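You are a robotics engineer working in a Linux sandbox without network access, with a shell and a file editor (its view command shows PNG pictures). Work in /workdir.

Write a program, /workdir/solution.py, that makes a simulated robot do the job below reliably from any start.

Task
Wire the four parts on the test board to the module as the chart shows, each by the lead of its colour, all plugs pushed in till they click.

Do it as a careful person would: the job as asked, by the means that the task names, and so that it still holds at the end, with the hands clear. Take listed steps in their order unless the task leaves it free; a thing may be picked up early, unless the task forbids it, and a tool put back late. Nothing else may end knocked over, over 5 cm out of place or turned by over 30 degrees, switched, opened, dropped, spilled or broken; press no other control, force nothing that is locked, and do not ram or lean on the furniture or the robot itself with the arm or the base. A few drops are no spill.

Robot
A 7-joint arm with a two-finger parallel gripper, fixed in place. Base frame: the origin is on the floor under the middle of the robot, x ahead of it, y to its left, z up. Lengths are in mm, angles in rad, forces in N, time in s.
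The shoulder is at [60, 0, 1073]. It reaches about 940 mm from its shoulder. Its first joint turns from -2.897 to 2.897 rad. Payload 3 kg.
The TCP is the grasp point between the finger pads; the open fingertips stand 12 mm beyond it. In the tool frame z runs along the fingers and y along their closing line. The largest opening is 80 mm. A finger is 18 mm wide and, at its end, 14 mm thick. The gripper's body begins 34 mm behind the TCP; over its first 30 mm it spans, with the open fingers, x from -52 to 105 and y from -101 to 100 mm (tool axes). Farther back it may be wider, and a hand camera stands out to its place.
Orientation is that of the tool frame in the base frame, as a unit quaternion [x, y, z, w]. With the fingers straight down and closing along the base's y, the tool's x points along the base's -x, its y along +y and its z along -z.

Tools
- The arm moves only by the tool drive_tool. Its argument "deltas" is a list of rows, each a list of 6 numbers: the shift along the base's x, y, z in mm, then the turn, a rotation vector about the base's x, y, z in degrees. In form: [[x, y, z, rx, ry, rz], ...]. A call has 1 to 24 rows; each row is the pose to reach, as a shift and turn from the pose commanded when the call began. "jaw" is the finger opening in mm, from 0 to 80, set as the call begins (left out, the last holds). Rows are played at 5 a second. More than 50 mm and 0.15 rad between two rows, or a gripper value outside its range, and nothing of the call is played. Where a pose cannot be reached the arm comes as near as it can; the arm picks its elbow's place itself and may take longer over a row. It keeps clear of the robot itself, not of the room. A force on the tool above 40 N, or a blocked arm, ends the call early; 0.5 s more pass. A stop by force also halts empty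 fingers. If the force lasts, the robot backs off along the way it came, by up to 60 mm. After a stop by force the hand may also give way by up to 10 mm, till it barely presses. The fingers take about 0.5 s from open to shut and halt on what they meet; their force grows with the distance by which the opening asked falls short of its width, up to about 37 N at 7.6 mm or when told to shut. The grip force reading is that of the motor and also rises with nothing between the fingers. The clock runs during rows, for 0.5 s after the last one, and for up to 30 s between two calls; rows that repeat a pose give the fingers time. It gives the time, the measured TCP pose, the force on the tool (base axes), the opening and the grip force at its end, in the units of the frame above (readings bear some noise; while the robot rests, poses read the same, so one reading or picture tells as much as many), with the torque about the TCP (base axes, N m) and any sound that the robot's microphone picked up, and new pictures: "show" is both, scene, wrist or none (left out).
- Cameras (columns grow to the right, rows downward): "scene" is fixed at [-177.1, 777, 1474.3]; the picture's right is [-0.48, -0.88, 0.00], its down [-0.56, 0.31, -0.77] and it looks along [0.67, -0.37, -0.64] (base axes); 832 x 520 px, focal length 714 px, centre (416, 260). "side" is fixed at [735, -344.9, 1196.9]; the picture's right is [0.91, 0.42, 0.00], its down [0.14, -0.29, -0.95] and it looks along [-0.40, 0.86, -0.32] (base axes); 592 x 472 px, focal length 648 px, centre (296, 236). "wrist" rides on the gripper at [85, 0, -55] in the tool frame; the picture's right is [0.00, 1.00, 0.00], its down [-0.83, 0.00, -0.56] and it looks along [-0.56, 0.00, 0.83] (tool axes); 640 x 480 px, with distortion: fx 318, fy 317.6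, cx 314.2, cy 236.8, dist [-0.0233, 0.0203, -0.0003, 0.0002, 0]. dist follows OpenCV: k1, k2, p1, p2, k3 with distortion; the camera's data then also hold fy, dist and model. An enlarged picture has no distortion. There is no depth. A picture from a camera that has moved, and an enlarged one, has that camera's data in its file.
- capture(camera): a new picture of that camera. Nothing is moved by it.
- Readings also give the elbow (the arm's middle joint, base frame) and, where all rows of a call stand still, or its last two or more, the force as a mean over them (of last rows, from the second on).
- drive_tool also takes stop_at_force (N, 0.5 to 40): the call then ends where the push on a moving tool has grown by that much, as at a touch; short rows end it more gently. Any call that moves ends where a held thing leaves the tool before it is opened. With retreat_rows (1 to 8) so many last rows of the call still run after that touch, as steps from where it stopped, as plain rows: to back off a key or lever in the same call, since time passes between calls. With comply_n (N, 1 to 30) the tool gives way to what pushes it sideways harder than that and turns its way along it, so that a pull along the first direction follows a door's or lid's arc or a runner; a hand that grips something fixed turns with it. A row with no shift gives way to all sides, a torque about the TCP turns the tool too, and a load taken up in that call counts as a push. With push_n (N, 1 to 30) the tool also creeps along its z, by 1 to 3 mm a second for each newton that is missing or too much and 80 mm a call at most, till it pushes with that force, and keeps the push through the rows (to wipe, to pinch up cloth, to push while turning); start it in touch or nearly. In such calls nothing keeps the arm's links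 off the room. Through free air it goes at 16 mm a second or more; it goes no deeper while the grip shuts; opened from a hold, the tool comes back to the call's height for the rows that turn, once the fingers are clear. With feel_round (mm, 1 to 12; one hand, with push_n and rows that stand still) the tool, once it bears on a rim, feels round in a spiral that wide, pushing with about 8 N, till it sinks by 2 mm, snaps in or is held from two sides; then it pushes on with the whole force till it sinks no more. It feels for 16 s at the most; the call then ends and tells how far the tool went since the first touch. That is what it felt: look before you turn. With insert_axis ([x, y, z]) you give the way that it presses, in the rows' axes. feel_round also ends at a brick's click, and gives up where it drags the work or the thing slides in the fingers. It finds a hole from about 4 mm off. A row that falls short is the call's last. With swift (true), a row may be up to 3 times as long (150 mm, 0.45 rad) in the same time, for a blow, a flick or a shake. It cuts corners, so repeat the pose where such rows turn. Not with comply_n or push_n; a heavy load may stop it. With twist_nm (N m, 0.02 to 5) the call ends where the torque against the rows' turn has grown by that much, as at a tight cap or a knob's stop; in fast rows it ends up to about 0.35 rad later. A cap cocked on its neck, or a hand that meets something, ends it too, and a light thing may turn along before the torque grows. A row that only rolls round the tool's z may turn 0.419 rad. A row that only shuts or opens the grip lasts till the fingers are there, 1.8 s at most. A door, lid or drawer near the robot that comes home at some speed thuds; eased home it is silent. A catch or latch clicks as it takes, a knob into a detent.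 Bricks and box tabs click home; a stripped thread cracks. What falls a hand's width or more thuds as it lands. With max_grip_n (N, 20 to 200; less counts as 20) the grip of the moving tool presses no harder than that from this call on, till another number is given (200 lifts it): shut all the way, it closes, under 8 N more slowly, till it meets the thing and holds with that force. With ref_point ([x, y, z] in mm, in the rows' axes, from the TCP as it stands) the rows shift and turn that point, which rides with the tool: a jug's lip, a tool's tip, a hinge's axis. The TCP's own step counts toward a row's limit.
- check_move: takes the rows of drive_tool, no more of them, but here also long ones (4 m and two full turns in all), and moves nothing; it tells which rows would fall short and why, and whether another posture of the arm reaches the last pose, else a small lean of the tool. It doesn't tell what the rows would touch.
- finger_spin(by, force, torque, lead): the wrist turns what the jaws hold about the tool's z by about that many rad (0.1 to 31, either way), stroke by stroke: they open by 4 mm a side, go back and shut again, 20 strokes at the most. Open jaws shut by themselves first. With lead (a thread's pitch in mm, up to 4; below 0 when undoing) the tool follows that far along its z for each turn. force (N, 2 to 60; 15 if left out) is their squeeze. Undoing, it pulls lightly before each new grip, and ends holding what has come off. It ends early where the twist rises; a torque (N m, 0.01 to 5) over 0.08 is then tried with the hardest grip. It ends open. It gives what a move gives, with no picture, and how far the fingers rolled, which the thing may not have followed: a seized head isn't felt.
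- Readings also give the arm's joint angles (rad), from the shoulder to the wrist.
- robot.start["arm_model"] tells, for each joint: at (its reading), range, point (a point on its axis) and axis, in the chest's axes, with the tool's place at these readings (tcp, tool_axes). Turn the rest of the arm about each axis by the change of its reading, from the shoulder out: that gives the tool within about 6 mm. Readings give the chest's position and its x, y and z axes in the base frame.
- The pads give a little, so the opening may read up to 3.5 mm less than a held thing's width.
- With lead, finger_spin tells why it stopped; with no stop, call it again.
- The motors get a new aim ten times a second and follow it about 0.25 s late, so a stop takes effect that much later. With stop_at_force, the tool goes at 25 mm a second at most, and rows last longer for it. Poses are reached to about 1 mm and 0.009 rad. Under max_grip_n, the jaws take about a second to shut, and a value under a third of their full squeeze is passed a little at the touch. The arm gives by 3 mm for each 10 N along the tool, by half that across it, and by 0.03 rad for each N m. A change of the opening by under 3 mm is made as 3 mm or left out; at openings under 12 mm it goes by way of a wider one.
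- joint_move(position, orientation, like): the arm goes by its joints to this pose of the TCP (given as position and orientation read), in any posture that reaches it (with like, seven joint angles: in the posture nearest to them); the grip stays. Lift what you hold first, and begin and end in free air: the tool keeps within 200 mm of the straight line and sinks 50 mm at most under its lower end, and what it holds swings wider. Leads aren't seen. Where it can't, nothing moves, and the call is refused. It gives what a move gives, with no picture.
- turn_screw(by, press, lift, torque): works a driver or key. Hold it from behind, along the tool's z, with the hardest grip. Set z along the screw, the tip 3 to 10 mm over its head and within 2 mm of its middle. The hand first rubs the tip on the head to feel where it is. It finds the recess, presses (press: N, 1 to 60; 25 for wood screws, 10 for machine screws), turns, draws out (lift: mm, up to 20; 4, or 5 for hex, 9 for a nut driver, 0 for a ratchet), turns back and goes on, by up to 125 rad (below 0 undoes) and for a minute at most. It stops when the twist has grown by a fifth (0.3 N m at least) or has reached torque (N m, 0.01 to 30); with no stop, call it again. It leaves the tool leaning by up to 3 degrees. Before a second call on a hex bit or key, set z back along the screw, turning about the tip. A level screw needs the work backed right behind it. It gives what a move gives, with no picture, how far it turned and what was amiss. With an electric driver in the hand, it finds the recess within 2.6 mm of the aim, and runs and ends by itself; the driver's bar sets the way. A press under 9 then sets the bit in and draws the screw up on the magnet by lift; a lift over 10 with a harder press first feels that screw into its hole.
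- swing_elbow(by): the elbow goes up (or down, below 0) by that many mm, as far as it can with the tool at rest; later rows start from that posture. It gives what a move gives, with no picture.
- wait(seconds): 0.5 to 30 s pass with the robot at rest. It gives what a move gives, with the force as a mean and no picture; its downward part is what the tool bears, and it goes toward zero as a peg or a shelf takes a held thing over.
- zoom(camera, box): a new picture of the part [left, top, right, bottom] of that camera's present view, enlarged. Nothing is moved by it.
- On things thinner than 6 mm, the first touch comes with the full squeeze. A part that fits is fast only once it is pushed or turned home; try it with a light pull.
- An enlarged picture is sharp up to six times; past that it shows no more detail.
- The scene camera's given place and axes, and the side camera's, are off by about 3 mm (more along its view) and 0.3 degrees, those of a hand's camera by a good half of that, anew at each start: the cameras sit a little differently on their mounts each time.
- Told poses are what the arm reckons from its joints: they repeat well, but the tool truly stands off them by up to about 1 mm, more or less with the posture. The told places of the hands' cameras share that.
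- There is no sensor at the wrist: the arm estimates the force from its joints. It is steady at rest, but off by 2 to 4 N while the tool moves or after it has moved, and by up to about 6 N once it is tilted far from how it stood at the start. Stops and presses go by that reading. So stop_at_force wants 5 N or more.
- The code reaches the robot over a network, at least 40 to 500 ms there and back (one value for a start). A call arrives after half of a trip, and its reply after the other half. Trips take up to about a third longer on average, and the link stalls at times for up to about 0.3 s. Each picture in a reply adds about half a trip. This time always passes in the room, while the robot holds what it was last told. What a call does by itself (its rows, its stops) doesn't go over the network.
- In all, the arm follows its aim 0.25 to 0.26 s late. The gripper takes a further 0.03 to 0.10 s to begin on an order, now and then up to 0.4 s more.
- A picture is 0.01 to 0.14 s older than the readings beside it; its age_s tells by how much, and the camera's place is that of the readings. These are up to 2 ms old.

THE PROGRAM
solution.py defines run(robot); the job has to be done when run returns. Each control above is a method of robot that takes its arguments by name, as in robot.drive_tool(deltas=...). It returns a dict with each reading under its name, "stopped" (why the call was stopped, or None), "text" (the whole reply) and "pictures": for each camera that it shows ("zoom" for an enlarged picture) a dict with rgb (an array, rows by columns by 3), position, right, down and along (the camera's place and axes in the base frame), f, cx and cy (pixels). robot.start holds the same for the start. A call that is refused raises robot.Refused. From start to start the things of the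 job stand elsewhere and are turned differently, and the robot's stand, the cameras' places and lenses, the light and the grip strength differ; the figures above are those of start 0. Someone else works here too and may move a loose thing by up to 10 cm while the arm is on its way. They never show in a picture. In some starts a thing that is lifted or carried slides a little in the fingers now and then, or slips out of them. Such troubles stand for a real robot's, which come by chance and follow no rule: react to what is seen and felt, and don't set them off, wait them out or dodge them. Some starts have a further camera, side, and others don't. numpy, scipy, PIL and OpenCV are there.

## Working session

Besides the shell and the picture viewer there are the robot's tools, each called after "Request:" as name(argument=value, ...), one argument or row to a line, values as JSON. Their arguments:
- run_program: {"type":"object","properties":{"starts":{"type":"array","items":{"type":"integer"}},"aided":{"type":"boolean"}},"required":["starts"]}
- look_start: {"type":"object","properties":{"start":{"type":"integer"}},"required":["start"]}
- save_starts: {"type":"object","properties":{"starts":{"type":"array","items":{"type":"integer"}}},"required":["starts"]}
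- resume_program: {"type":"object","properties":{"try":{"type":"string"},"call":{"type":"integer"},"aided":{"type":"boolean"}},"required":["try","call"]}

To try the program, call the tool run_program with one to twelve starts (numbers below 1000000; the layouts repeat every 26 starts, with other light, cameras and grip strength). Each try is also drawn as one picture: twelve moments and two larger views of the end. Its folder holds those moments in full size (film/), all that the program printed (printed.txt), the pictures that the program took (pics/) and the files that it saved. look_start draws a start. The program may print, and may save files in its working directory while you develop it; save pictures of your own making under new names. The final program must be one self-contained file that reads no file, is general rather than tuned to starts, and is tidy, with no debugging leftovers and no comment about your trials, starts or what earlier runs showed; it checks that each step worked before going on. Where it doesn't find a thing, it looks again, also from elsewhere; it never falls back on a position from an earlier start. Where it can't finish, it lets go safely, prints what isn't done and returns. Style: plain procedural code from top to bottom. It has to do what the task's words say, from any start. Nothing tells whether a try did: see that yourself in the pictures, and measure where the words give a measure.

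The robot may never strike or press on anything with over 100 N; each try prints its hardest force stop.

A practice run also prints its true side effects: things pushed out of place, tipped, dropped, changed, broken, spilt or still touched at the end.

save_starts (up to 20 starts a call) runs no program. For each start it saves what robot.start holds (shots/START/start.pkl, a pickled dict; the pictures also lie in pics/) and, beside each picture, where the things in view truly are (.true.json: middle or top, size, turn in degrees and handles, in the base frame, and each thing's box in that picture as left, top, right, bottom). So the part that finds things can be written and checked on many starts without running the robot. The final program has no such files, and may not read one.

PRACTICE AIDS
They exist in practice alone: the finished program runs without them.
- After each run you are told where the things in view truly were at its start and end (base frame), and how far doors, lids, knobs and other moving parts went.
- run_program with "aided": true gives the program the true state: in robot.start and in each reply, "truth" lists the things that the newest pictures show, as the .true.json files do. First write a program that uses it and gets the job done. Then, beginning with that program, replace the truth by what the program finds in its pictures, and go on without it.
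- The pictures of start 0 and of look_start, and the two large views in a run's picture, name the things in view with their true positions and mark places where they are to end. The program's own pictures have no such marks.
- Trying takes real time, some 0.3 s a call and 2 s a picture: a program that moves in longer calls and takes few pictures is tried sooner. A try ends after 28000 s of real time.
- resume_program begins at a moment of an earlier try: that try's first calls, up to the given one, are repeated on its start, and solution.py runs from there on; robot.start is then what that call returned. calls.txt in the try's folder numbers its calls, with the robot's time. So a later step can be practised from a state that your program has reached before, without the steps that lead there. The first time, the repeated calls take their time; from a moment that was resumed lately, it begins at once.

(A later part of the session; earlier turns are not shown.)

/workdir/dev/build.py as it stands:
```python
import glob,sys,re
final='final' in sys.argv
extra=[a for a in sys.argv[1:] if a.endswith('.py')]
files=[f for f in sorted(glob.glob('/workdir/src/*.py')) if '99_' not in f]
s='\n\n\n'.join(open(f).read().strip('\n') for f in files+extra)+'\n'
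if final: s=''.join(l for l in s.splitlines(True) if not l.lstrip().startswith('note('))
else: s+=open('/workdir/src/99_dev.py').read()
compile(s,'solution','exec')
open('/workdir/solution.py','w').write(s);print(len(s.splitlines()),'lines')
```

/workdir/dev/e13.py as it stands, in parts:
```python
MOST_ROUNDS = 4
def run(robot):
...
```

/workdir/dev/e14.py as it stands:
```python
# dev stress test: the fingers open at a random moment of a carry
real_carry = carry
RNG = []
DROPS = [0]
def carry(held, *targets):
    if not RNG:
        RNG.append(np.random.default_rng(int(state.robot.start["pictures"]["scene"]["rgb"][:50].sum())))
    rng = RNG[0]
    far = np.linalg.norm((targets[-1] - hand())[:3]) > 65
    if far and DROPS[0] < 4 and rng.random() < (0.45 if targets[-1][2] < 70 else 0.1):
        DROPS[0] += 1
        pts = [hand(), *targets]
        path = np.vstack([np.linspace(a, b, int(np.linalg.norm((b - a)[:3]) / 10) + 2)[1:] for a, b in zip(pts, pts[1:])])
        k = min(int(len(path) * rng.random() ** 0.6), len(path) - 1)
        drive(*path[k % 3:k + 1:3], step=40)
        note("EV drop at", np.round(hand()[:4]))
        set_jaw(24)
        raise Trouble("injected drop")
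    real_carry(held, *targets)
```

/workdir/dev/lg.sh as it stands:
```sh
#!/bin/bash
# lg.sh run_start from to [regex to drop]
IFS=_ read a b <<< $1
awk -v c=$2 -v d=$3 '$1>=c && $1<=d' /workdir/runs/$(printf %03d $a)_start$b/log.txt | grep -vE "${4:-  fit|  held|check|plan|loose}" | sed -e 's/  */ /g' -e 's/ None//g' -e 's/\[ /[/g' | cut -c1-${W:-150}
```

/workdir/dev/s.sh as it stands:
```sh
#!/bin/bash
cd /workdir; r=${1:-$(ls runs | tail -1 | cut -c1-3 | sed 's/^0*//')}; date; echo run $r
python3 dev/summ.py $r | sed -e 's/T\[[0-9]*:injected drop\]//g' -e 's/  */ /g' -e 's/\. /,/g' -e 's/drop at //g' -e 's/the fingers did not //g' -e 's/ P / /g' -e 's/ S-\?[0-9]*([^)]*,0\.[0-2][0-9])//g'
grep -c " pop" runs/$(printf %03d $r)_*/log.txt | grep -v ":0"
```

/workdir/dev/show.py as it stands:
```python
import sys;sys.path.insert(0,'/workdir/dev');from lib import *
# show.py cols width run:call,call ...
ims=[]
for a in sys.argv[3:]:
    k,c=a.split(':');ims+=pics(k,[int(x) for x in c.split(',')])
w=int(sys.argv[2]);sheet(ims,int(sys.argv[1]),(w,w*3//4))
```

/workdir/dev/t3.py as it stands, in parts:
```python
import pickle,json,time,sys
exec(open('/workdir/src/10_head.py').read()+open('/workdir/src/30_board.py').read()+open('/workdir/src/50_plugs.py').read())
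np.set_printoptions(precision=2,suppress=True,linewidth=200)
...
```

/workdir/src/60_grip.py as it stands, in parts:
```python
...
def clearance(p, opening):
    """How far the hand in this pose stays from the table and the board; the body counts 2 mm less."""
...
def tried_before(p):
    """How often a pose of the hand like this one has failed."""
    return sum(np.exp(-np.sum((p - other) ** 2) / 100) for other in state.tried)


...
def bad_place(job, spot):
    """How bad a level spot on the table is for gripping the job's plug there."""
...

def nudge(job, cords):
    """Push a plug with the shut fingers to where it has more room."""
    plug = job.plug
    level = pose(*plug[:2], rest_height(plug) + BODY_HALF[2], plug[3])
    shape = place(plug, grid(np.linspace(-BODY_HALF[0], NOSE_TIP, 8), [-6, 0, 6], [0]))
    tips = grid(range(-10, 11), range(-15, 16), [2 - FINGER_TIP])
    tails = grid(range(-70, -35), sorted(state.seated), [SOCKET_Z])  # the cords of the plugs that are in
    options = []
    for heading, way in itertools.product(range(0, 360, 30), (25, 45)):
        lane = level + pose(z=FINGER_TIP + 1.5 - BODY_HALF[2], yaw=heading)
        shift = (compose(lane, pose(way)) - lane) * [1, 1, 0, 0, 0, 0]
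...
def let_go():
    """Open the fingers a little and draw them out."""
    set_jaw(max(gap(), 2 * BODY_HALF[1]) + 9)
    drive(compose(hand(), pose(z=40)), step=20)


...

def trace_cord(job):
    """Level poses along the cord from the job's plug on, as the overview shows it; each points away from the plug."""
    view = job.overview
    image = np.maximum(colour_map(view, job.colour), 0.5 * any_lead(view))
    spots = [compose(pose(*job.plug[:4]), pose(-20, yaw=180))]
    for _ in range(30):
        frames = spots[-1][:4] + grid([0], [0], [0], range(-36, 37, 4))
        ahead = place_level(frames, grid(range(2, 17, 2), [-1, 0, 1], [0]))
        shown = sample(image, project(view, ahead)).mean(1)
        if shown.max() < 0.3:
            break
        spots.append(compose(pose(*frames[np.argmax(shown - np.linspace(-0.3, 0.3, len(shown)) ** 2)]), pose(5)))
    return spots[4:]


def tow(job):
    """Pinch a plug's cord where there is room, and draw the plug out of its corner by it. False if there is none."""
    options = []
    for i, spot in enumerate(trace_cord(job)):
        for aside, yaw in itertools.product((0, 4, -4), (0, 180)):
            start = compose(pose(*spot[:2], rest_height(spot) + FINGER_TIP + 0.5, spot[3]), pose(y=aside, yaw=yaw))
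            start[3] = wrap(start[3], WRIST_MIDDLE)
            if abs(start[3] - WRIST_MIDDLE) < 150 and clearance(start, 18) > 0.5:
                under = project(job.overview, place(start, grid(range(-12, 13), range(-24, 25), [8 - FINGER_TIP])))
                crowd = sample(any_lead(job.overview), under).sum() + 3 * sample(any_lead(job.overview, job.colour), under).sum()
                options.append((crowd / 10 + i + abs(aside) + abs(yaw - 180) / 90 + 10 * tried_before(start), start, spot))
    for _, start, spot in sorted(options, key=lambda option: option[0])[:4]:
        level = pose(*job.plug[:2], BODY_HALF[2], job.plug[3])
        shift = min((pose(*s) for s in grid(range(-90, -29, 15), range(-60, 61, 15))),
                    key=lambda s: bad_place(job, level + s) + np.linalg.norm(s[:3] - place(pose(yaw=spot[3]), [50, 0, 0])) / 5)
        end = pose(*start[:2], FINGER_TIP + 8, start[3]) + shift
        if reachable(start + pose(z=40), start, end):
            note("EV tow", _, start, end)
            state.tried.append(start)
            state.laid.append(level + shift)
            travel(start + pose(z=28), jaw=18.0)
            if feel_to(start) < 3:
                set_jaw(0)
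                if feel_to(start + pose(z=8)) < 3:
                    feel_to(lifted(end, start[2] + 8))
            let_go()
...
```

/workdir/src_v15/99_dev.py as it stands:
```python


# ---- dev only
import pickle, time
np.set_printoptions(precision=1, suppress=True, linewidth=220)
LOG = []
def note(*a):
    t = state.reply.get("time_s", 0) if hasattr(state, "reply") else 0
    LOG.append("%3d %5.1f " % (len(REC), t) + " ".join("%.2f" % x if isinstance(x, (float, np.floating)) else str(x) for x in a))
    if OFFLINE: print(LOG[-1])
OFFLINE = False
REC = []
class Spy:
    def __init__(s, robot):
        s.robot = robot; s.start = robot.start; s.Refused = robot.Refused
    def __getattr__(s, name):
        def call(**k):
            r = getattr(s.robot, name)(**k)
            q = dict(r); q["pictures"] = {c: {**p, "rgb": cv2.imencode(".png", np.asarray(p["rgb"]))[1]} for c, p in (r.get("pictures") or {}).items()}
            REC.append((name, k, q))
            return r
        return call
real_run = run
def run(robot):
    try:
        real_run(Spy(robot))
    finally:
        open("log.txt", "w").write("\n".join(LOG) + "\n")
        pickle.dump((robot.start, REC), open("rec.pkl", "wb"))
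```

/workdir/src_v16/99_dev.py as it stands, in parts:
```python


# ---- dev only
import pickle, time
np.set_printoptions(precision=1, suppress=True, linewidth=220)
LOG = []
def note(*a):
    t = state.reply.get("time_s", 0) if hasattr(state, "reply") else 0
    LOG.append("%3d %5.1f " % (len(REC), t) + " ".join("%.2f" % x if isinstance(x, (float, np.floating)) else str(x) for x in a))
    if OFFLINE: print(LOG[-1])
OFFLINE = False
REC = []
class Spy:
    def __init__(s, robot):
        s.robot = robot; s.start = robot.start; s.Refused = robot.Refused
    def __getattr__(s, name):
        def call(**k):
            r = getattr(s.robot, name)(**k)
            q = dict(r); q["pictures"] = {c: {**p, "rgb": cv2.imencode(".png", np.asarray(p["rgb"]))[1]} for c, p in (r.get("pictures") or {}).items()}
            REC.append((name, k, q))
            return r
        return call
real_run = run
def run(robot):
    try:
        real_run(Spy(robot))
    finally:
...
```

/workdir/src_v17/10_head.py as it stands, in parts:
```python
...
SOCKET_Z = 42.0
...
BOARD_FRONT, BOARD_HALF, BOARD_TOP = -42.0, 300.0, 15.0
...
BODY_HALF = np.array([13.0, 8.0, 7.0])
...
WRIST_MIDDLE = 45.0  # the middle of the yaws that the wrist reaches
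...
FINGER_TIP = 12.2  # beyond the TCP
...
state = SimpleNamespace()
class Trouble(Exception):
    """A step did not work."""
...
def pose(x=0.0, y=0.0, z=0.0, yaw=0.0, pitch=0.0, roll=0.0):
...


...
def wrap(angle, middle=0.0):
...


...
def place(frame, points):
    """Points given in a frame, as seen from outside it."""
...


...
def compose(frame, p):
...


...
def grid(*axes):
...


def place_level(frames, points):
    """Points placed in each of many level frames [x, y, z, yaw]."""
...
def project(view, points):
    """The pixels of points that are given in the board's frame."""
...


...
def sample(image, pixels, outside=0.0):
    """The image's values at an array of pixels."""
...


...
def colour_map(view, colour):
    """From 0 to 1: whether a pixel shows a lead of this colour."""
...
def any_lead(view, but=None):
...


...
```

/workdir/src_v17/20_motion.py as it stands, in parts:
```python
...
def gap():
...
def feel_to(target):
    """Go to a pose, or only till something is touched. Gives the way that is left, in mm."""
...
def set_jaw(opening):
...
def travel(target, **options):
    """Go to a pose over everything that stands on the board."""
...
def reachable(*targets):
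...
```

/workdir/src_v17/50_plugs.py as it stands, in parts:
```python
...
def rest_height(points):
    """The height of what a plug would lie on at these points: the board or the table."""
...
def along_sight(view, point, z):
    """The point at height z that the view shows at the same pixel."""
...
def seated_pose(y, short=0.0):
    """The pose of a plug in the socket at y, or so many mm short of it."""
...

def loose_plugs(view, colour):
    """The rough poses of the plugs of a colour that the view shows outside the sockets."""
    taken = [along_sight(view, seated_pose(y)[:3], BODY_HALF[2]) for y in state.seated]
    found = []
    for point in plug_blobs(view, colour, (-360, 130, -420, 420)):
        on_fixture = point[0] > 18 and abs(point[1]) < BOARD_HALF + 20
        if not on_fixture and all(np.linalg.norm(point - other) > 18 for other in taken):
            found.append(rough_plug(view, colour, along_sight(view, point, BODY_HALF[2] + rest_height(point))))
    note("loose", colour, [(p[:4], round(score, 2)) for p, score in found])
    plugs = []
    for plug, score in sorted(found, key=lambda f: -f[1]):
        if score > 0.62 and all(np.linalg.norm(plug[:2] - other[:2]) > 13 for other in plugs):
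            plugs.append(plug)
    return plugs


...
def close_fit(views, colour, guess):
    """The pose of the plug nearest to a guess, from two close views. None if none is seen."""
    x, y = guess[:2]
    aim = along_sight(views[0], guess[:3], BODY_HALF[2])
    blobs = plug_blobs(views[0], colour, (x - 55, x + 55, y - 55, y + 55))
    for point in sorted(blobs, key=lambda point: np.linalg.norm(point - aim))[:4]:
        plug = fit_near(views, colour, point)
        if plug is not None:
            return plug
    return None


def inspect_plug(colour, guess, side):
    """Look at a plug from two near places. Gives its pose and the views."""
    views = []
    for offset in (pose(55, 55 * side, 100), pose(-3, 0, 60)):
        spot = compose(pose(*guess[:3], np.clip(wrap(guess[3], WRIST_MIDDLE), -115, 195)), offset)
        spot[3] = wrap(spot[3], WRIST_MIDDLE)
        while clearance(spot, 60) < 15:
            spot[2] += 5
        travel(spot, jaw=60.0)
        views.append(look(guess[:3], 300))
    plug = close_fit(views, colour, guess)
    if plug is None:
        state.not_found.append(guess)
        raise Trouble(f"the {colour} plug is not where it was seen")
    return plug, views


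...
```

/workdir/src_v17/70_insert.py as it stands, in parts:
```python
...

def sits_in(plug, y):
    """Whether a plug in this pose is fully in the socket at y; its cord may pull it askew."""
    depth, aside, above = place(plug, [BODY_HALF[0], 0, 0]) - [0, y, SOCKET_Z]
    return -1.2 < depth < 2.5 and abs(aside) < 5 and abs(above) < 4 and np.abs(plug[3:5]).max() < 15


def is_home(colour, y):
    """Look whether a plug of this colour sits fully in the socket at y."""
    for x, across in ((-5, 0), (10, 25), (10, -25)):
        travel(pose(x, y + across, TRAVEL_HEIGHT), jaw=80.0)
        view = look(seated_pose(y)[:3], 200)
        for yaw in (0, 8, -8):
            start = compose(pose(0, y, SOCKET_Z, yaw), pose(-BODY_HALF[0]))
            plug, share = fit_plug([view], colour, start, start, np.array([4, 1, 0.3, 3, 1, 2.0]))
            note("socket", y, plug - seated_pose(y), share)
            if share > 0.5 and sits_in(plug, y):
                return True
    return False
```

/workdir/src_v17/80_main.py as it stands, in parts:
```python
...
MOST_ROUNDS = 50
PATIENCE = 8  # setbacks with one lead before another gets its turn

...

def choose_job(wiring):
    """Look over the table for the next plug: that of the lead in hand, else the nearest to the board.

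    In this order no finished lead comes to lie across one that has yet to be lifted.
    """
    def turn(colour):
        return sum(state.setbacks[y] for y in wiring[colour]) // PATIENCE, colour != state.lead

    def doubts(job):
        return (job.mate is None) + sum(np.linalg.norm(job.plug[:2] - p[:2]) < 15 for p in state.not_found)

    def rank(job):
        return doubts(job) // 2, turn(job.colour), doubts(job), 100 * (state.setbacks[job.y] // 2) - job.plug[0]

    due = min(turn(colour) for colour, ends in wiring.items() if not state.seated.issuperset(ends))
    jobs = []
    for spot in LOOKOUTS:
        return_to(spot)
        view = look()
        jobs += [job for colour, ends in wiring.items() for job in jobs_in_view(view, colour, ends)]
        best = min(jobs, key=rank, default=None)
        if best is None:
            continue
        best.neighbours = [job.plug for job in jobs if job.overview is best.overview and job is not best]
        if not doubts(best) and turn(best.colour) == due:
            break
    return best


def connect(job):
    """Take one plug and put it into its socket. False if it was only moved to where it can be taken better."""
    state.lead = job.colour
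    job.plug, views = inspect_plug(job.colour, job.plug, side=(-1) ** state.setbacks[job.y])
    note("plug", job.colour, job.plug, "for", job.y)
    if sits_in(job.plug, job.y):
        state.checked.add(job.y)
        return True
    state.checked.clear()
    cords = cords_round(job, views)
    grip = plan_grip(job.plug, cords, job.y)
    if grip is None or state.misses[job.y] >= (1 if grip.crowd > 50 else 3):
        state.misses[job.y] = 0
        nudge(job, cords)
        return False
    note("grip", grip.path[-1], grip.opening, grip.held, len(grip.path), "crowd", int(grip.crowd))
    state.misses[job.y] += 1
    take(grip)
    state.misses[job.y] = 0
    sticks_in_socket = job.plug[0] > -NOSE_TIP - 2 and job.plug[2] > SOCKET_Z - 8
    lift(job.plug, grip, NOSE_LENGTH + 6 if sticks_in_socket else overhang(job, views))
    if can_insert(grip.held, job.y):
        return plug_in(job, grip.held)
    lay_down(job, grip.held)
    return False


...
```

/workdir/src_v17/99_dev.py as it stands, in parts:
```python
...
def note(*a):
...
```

```bash
cd /workdir && for k in 46_78 47_79 48_88 49_82 50_83; do echo == $k; W=190 dev/lg.sh $k 2 40 'check|  fit|plan|  held|loose' | grep -E "plug|cord|tow|stop_at|jaw': 0" ; done
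```

```text
== 46_78
 6 106.4 plug red [-52.5 12.1 6.3 -69.2 0.1 -3.3] for 21.00
 6 106.4 cord [[-69.0, 49.0, 119.0], [-76.0, 62.0, 123.0], [-86.0, 73.0, 131.0], [-96.0, 84.0, 135.0], [-107.0, 94.0, 139.0], [-119.0, 104.0, 139.0], [-130.0, 113.0, 143.0], [-144.0, 120.0, 
 7 106.4 EV tow 16.99 [-82.3 69.4 12.7 -49.2 0. 0. ] [-142.3 99.4 20.2 -49.2 0. 0. ]
 9 113.7 play 9 {'stop_at_force': 9} -> [-82.2 69.7 12.3 -49.4 -0.1 0. ] F [-1.3 0.6 1.3] gap 18.10 
 10 115.2 play 3 {'jaw': 0.0} -> [-82.2 69.8 12.4 -49.4 -0.1 0. ] F [-1.3 0.6 1.4] gap 2.70 
 11 116.6 play 4 {'stop_at_force': 9} -> [-82.1 69.5 20.8 -49.4 -0.1 0. ] F [-1.3 0.9 0.2] gap 2.70 
 12 120.9 play 18 {'stop_at_force': 9} -> [-142.1 99.5 20.6 -49.4 -0.1 0. ] F [-1.2 0.9 -0.4] gap 2.70 
 20 131.5 plug red [-96.3 51.8 6.8 -50. 0.9 -2.1] for 21.00
== 47_79
 6 182.3 plug green [-48.1 -15.8 7. 90.3 0.4 -0.1] for -21.00
 6 182.3 cord [[-50.0, -56.0, 258.0], [-55.0, -70.0, 246.0], [-62.0, -83.0, 234.0], [-73.0, -94.0, 222.0], [-85.0, -102.0, 210.0], [-98.0, -109.0, 206.0], [-111.0, -116.0, 210.0], [-124.0, -
 7 182.3 EV tow 20.71 [-85.1 -101.7 12.7 30.3 0. 0. ] [-145.1 -131.7 20.2 30.3 0. 0. ]
 9 189.2 play 9 {'stop_at_force': 9} -> [-84.6 -101.8 13.1 30.5 0.2 -0. ] F [1.5 -0.1 1.1] gap 17.90 
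 10 190.8 play 3 {'jaw': 0.0} -> [-84.6 -101.8 13. 30.5 0.2 -0. ] F [1.3 -0.2 1.1] gap 2.30 
 11 192.2 play 3 {'stop_at_force': 9} -> [-84.4 -101.8 20.5 30.5 0.2 -0. ] F [1.9 0.1 0.4] gap 2.30 
 12 196.7 play 18 {'stop_at_force': 9} -> [-145.6 -131.6 20.3 30.5 0.2 -0. ] F [0.8 0.7 0.5] gap 2.30 
 20 208.9 plug green [-77.1 -60.5 7.2 64.2 1.1 -0.3] for -21.00
== 48_88
 6 172.8 plug green [-52.9 -188.4 9.5 -63.9 -1.3 73. ] for -255.00
 6 172.8 cord [[-73.0, -154.0, 124.0], [-82.0, -142.0, 128.0], [-92.0, -131.0, 136.0], [-104.0, -122.0, 148.0], [-118.0, -116.0, 164.0], [-132.0, -117.0, 192.0], [-146.0, -123.0, 216.0], [-1
 7 172.8 EV tow 16.62 [-84.7 -144.1 12.7 -51.9 0. 0. ] [-144.7 -144.1 20.2 -51.9 0. 0. ]
 9 179.3 play 9 {'stop_at_force': 9} -> [-84.7 -144.7 15.8 -51.9 -0.2 0.1] F [-2.2 1.8 4.2] gap 18.20 stopped in row 9: the force on the tool changed by as much as was aske 
 18 194.6 plug green [-53.1 -188.5 9.9 -63.4 -0.1 73.7] for -255.00
== 49_82
 6 253.1 plug green [-62.6 -212. 9.6 -89.1 -0.4 -32.5] for -255.00
 6 253.1 cord [[-64.0, -172.0, 91.0], [-64.0, -157.0, 95.0], [-72.0, -145.0, 151.0], [-87.0, -145.0, 187.0], [-102.0, -150.0, 203.0], [-115.0, -157.0, 211.0], [-129.0, -162.0, 187.0], [-142.
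 7 253.1 EV tow 17.31 [-77.4 -144.7 12.7 -9.1 0. 0. ] [-122.4 -129.7 20.2 -9.1 0. 0. ]
 9 260.4 play 8 {'stop_at_force': 9} -> [-77.3 -144.7 13.3 -9.4 0. -0.1] F [0.6 -0.4 0.7] gap 17.90 
 10 261.7 play 3 {'jaw': 0.0} -> [-77.3 -144.7 13.4 -9.4 0. -0.1] F [0.7 -0.1 0.9] gap 3.20 
 11 263.1 play 3 {'stop_at_force': 9} -> [-77.6 -144.8 20.7 -9.4 0. -0.1] F [0.4 0.1 -0.5] gap 3.20 
 12 266.4 play 13 {'stop_at_force': 9} -> [-122.7 -129.8 20.6 -8.8 -0.1 -0.1] F [1.5 -0.4 0.4] gap 3.20 
 20 278.3 plug green [-80.5 -186.3 8.2 -78.3 -0.7 -16.1] for -255.00
== 50_83
 4 564.0 plug green [-23. -63.7 22. -45. 0. 0. ] for -255.00
 4 564.0 cord [[-51.0, -36.0, 143.0], [-65.0, -30.0, 167.0], [-80.0, -32.0, 191.0], [-95.0, -34.0, 179.0], [-110.0, -33.0, 179.0], [-125.0, -36.0, 195.0], [-137.0, -43.0, 219.0], [-145.0, -5
 5 564.0 EV tow 40.96 [-127.6 -41.4 12.7 23. 0. 0. ] [-187.6 -86.4 20.2 23. 0. 0. ]
 7 569.7 play 8 {'stop_at_force': 9} -> [-127.5 -41.4 12.6 23.2 0.1 -0.1] F [-0.3 2. 0.4] gap 18.20 
 8 571.2 play 3 {'jaw': 0.0} -> [-127.6 -41.4 12.6 23.2 0.1 -0.1] F [-0.1 1.8 0.4] gap 2.90 
 9 572.6 play 4 {'stop_at_force': 9} -> [-127.8 -41.4 20.3 23.2 0.1 -0.1] F [-0.7 -0.7 -1.2] gap 2.90 
 10 574.4 play 20 {'stop_at_force': 9} -> [-134.8 -47.5 22.7 23.2 -0.5 -0.3] F [4.7 -0.2 0.8] gap 2.90 stopped in row 6: the force on the tool changed by as much as was aske 
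 21 589.0 plug green [-15.4 -23.1 41.7 7.9 -2.4 -2.3] for -255.00
```

```bash
cd /workdir && python3 - <<'E'
def sub(f,a,b):
    s=open(f).read(); assert s.count(a)==1,(f,a,s.count(a)); open(f,'w').write(s.replace(a,b))
s=open('src/60_grip.py').read()
s=s[:s.index('def trace_cord')]
s+='''def trace_cord(job):
    """Level poses along the cord from the job's plug on, as the overview shows it. They point away from the plug."""
    view = job.overview
    image = np.maximum(colour_map(view, job.colour), 0.5 * any_lead(view))
    bends = grid([0], [0], [0], range(-36, 37, 4))
    spots = [compose(pose(*job.plug[:4]), pose(-20, yaw=180))]
    for _ in range(30):
        frames = spots[-1][:4] + bends
        shown = sample(image, project(view, place_level(frames, grid(range(2, 17, 2), [-1, 0, 1], [0])))).mean(1)
        if shown.max() < 0.3:
            break
        spots.append(compose(pose(*frames[np.argmax(shown - (bends[:, 3] / 120) ** 2)]), pose(5)))
    return [pose(*along_sight(view, spot[:3], rest_height(spot) + 8), spot[3]) for spot in spots[4:]]


def tow(job):
    """Pinch a plug's cord where there is room, and draw the plug away from the board by it. False if there is none."""
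    view, opening = job.overview, 24.0
    footprint = grid(range(-12, 13), range(-27, 28), [8 - FINGER_TIP])
    options = []
    for (i, spot), aside, yaw in itertools.product(enumerate(trace_cord(job)), (0, 4, -4), (180, 0)):
        start = compose(pose(*spot[:2], rest_height(spot) + FINGER_TIP + 0.5, spot[3]), pose(y=aside, yaw=yaw))
        start[3] = wrap(start[3], WRIST_MIDDLE)
        if abs(start[3] - WRIST_MIDDLE) < 150 and clearance(start, opening) > 0.5:
            crowd = sample(any_lead(view) + 3 * any_lead(view, but=job.colour), project(view, place(start, footprint)))
            options.append((crowd.sum() / 10 + i + abs(aside) + 2 * (yaw == 0) + 10 * tried_before(start), start, spot))
    level = pose(*job.plug[:2], BODY_HALF[2], job.plug[3])
    shifts = [pose(*shift) for shift in grid(range(-105, -44, 15), range(-60, 61, 15))]
    for _, start, spot in sorted(options, key=lambda option: option[0])[:4]:
        along_cord = compose(spot, pose(60)) - spot
        shift = min(shifts, key=lambda s: bad_place(job, level + s) + np.linalg.norm(s - along_cord) / 5)
        raised = start + pose(z=8)
        if reachable(start + pose(z=40), start, raised + shift):
            note("EV tow", _, start, shift)
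            state.tried.append(start)
            state.laid.append(level + shift)
            travel(start + pose(z=28), jaw=opening)
            if feel_to(start) < 3:
                set_jaw(0)
                if gap() > 1 and feel_to(raised) < 3:
                    feel_to(raised + shift)
            let_go()
            return True
    return False
'''
open('src/60_grip.py','w').write(s)
sub('src/50_plugs.py','''        if plug is not None:
            return plug
    return None
''','''        if plug is not None and not any(sits_in(plug, y) for y in state.seated):
            return plug
    return None
''')
sub('src/50_plugs.py','''    """The pose of the plug nearest to a guess, from two close views. None if none is seen."""''','''    """The pose of the loose plug nearest to a guess, from two close views. None if none is seen."""''')
sub('src/50_plugs.py','''    plug = close_fit(views, colour, guess)
    if plug is None:
        state.not_found.append(guess)
        raise Trouble(f"the {colour} plug is not where it was seen")
    return plug, views
''','''    return close_fit(views, colour, guess), views
''')
sub('src/50_plugs.py','''Gives its pose and the views."""''','''Gives its pose, or None, and the views."""''')
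# sits_in moves next to seated_pose
s=open('src/70_insert.py').read()
a=s.index('def sits_in'); b=s.index('def is_home')
fn=s[a:b]; open('src/70_insert.py','w').write(s[:a]+s[b:])
sub('src/50_plugs.py','def loose_plugs(',fn+'def loose_plugs(')
sub('src/80_main.py','''def choose_job(wiring):''','''def times_not_found(plug):
    """How often a close look has failed to show a plug at this place."""
    return sum(np.linalg.norm(plug[:2] - other[:2]) < 15 for other in state.not_found)


def choose_job(wiring):''')
sub('src/80_main.py','''(job.mate is None) + sum(np.linalg.norm(job.plug[:2] - p[:2]) < 15 for p in state.not_found)''','''(job.mate is None) + times_not_found(job.plug)''')
sub('src/80_main.py','''def connect(job):''','''def uncover(job):
    """Note that a plug was not made out from near. If that goes on, draw it from under what hides it."""
    state.not_found.append(job.plug)
    in_socket = np.linalg.norm(along_sight(job.overview, job.plug[:3], SOCKET_Z) - seated_pose(job.y)[:3]) < 15
    if times_not_found(job.plug) > 2 and not in_socket:
        state.checked.clear()
        tow(job)


def connect(job):''')
sub('src/80_main.py','''    job.plug, views = inspect_plug(job.colour, job.plug, side=(-1) ** state.setbacks[job.y])
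''','''    plug, views = inspect_plug(job.colour, job.plug, side=(-1) ** state.setbacks[job.y])
    if plug is None:
        uncover(job)
        raise Trouble(f"the {job.colour} plug is not where it was seen")
    job.plug = plug
''')
sub('src/80_main.py','''        nudge(job, cords)
        return False
''','''        by_board = plug[0] > BOARD_FRONT - 28 and state.setbacks[job.y] % 3 < 2
        if not (by_board and tow(job)):
            nudge(job, cords)
        return False
''')
sub('src/80_main.py','PATIENCE = 8 ','PATIENCE = 10 ')
E
sed -n '/^def connect/,/^def free_the/p' src/80_main.py; grep -n "tow\|NUDGE\|nudge" dev/summ.py; sed -i 's/MOST_ROUNDS = 4/MOST_ROUNDS = 7/' dev/e13.py; python3 dev/build.py dev/res.py dev/e13.py
```

```text
def connect(job):
    """Take one plug and put it into its socket. False if it was only moved to where it can be taken better."""
    state.lead = job.colour
    plug, views = inspect_plug(job.colour, job.plug, side=(-1) ** state.setbacks[job.y])
    if plug is None:
        uncover(job)
        raise Trouble(f"the {job.colour} plug is not where it was seen")
    job.plug = plug
    note("plug", job.colour, job.plug, "for", job.y)
    if sits_in(job.plug, job.y):
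        state.checked.add(job.y)
        return True
    state.checked.clear()
    cords = cords_round(job, views)
    grip = plan_grip(job.plug, cords, job.y)
    if grip is None or state.misses[job.y] >= (1 if grip.crowd > 50 else 3):
        state.misses[job.y] = 0
        by_board = plug[0] > BOARD_FRONT - 28 and state.setbacks[job.y] % 3 < 2
        if not (by_board and tow(job)):
            nudge(job, cords)
        return False
    note("grip", grip.path[-1], grip.opening, grip.held, len(grip.path), "crowd", int(grip.crowd))
    state.misses[job.y] += 1
    take(grip)
    state.misses[job.y] = 0
    sticks_in_socket = job.plug[0] > -NOSE_TIP - 2 and job.plug[2] > SOCKET_Z - 8
    lift(job.plug, grip, NOSE_LENGTH + 6 if sticks_in_socket else overhang(job, views))
    if can_insert(grip.held, job.y):
        return plug_in(job, grip.held)
    lay_down(job, grip.held)
    return False


def free_the_hand(job):
21:        elif x.startswith('EV '): ev.append("NUDGE" if "nudge" in x else x[3:60])
1498 lines
```

Request:
resume_program(
  try="runs/041_start88",
  call=88,
)

```text
start 88: the program ran to its end; ended at 406 s after 130 calls; force stops 0; side effects: none; picture: runs/051_start88/film.png
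truly, at the start (base frame, mm): red lead middle [281.0, 497.0, 743.0]; red plug middle [385.0, 463.0, 747.0], turned -121.0 degrees; red plug middle [359.0, 420.0, 747.0], turned -121.0 degrees; blue lead middle [457.0, 121.0, 743.0]; blue plug middle [427.0, 226.0, 747.0], turned 29.0 degrees; blue plug middle [383.0, 202.0, 747.0], turned 29.0 degrees; yellow lead middle [190.0, 437.0, 743.0]; yellow plug middle [297.0, 418.0, 747.0], turned -113.0 degrees; yellow plug middle [278.0, 372.0, 747.0], turned -113.0 degrees; green lead middle [503.0, 293.0, 743.0]; green plug middle [445.0, 385.0, 747.0], turned 46.0 degrees; green plug middle [410.0, 349.0, 747.0], turned 46.0 degrees
truly, at the end (base frame, mm): red lead middle [348.0, 474.0, 761.0]; red plug middle [326.0, 617.0, 782.0], turned -45.0 degrees; red plug middle [492.0, 451.0, 782.0], turned -45.0 degrees; blue lead middle [506.0, 247.0, 755.0]; blue plug middle [551.0, 392.0, 782.0], turned -45.0 degrees; blue plug middle [377.0, 206.0, 747.0], turned 75.0 degrees; yellow lead middle [475.0, 341.0, 761.0]; yellow plug middle [462.0, 481.0, 782.0], turned -45.0 degrees; yellow plug middle [616.0, 327.0, 782.0], turned -45.0 degrees; green lead middle [564.0, 292.0, 773.0]; green plug middle [687.0, 256.0, 782.0], turned 135.0 degrees; green plug middle [522.0, 422.0, 782.0], turned 135.0 degrees; wiring chart middle [597.0, 679.0, 873.0], turned -40.0 degrees
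these leads are not plugged in at both ends: blue
```

Request:
resume_program(
  try="runs/041_start83",
  call=344,
)

```text
start 83: the program ran to its end; ended at 782 s after 154 calls; force stops 0; side effects: none; picture: runs/052_start83/film.png
truly, at the start (base frame, mm): red lead middle [354.0, 525.0, 743.0]; red plug middle [448.0, 469.0, 747.0], turned -135.0 degrees; red plug middle [413.0, 433.0, 747.0], turned -135.0 degrees; blue lead middle [458.0, 197.0, 743.0]; blue plug middle [417.0, 298.0, 747.0], turned 35.0 degrees; blue plug middle [376.0, 269.0, 747.0], turned 35.0 degrees; yellow lead middle [236.0, 464.0, 743.0]; yellow plug middle [334.0, 417.0, 747.0], turned -129.0 degrees; yellow plug middle [303.0, 378.0, 747.0], turned -129.0 degrees; green lead middle [563.0, 314.0, 743.0]; green plug middle [515.0, 412.0, 747.0], turned 40.0 degrees; green plug middle [476.0, 380.0, 747.0], turned 40.0 degrees
truly, at the end (base frame, mm): red lead middle [345.0, 552.0, 760.0]; red plug middle [326.0, 687.0, 782.0], turned -43.0 degrees; red plug middle [492.0, 522.0, 782.0], turned -45.0 degrees; blue lead middle [413.0, 472.0, 763.0]; blue plug middle [551.0, 463.0, 782.0], turned -47.0 degrees; blue plug middle [398.0, 616.0, 782.0], turned -42.0 degrees; yellow lead middle [479.0, 409.0, 759.0]; yellow plug middle [462.0, 552.0, 782.0], turned -45.0 degrees; yellow plug middle [616.0, 397.0, 781.0], turned -46.0 degrees; green lead middle [557.0, 358.0, 770.0]; green plug middle [563.0, 446.0, 764.0], turned -87.0 degrees; green plug middle [687.0, 327.0, 782.0], turned -45.0 degrees; wiring chart middle [694.0, 714.0, 873.0], turned -48.0 degrees
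Trying again: the green plug is not where it was seen
Trying again: the green plug is not where it was seen
Trying again: the green plug is not where it was seen
Trying again: the green plug is not where it was seen
these leads are not plugged in at both ends: green
```

Request:
resume_program(
  try="runs/041_start78",
  call=63,
)

```text
start 78: the program ran to its end; ended at 311 s after 136 calls; force stops 0; side effects: none; picture: runs/053_start78/film.png
truly, at the start (base frame, mm): red lead middle [307.0, 546.0, 744.0]; red plug middle [410.0, 511.0, 747.0], turned -122.0 degrees; red plug middle [384.0, 469.0, 747.0], turned -122.0 degrees; blue lead middle [472.0, 282.0, 744.0]; blue plug middle [377.0, 336.0, 747.0], turned 71.0 degrees; blue plug middle [363.0, 288.0, 747.0], turned 74.0 degrees; yellow lead middle [243.0, 509.0, 744.0]; yellow plug middle [317.0, 429.0, 747.0], turned -152.0 degrees; yellow plug middle [273.0, 404.0, 747.0], turned -150.0 degrees; green lead middle [532.0, 302.0, 743.0]; green plug middle [490.0, 402.0, 747.0], turned 35.0 degrees; green plug middle [449.0, 372.0, 747.0], turned 38.0 degrees
truly, at the end (base frame, mm): red lead middle [312.0, 578.0, 764.0]; red plug middle [291.0, 722.0, 782.0], turned -43.0 degrees; red plug middle [457.0, 557.0, 782.0], turned -45.0 degrees; blue lead middle [484.0, 358.0, 755.0]; blue plug middle [516.0, 498.0, 782.0], turned -45.0 degrees; blue plug middle [365.0, 290.0, 747.0], turned 97.0 degrees; yellow lead middle [440.0, 451.0, 759.0]; yellow plug middle [427.0, 587.0, 782.0], turned -44.0 degrees; yellow plug middle [581.0, 433.0, 782.0], turned -45.0 degrees; green lead middle [519.0, 387.0, 765.0]; green plug middle [651.0, 362.0, 782.0], turned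 -46.0 degrees; green plug middle [486.0, 527.0, 782.0], turned 135.0 degrees; wiring chart middle [593.0, 806.0, 873.0], turned -37.0 degrees
these leads are not plugged in at both ends: blue
```

```bash
cd /workdir && for r in 51 52 53; do dev/s.sh $r | tail -n +3 | cut -c1-900; done
```

```text
88: | 6 g(-52,-188,9,-64,0,72) tow 17.16 [ -84.2 -144.7 12.7 -52.1 0,0,] [-6 | 17 g(-52,-188,9,-63,0,73) tow 21.90 [ -82.1 -149.4 12.7 -51.5 0,0,] [-4 | 33 g | 54 g(-93,-210,9,-80,8,-89) ROLL | 75 y | 95 y | 116 b
0
83: T[8:the green plug is not where it was se] T[23:the green plug is not where it was se] tow 27.38 [-120,-38.6 12.7 39,0,0,] [-6 T[48:the green plug is not where it was se] | 57 g(-14,-23,41,7,-5,0) LAY S-63(-0.2,-3.3,0.71) S155(-0.2,2.8,0.84) | 95 g(-191,-8,9,-50,-1,62) ROLL tow 22.82 [-94.2 -63.7 12.7 47.5 0,0,] [-60,-15 T[131:the green plug is not where it was se] | 146 g(-16,-81,23,-43,24,0) tow 83.32 [-125.2 -139.4 12.7 112.6 0,0,] [-6
1
78: | 6 r tow 16.97 [-82.9 69.1 12.7 -49.1 0,0,] [-60,30 | 20 r | 40 g | 61 g(-155,-103,8,94,0,89) ROLL | 82 y | 102 y | 122 b
0
```

```bash
cd /workdir && W=190 dev/lg.sh 51_88 6 26 'check|  fit|plan|  held|loose' | grep -E "plug|cord|tow|stop_at|jaw': 0"; python3 dev/show.py 3 420 51_88:2,4,6
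```

```text
 6 172.8 plug green [-52.9 -188.3 9.7 -64.1 -0.4 72.9] for -255.00
 7 172.8 EV tow 17.16 [-84.2 -144.7 12.7 -52.1 0. 0. ] [-60. 0. 0. 0. 0. 0.]
 9 180.2 play 9 {'stop_at_force': 9} -> [-84.1 -145.3 15.9 -51.9 0.2 0.1] F [-3.3 0.8 7. ] gap 24.10 
 17 193.4 plug green [-52.9 -188.6 9.5 -63.5 -0.1 73.2] for -255.00
 20 193.4 EV tow 21.90 [-82.1 -149.4 12.7 -51.5 0. 0. ] [-45. -30. 0. 0. 0. 0.]
 22 201.7 play 8 {'stop_at_force': 9} -> [-82. -149.5 13.1 -51.5 0.1 0.1] F [0.9 0.2 -0.5] gap 24.10 
 23 203.4 play 3 {'jaw': 0.0} -> [-82. -149.5 13.2 -51.5 0.1 0.1] F [0.9 0.1 -0.5] gap 2.60 
 24 205.0 play 3 {'stop_at_force': 9} -> [-81.9 -149.6 20.9 -51.5 0.1 0.1] F [-0.1 0.1 -1.3] gap 2.60 
 25 208.9 play 15 {'stop_at_force': 9} -> [-127.2 -179.1 20.9 -51.5 0.1 0.1] F [0.6 1.6 0.5] gap 2.60 
```

View /workdir/view/m.png

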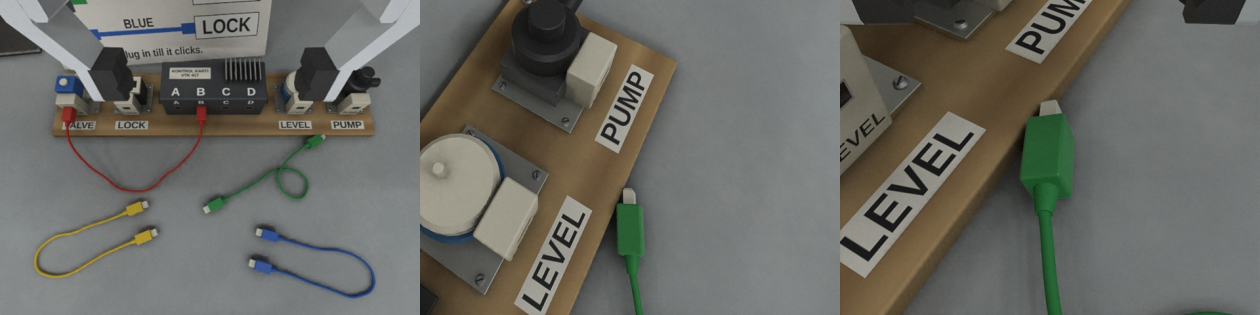

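```bash
cd /workdir && cp -r src src_v18 && sed -i 's/ev.append("NUDGE" if "nudge" in x else x\[3:60\])/ev.append("NUDGE" if "nudge" in x else "TOW" if "tow" in x else x[3:60])/' dev/summ.py && python3 dev/build.py dev/e14.py
```

```text
1499 lines
```

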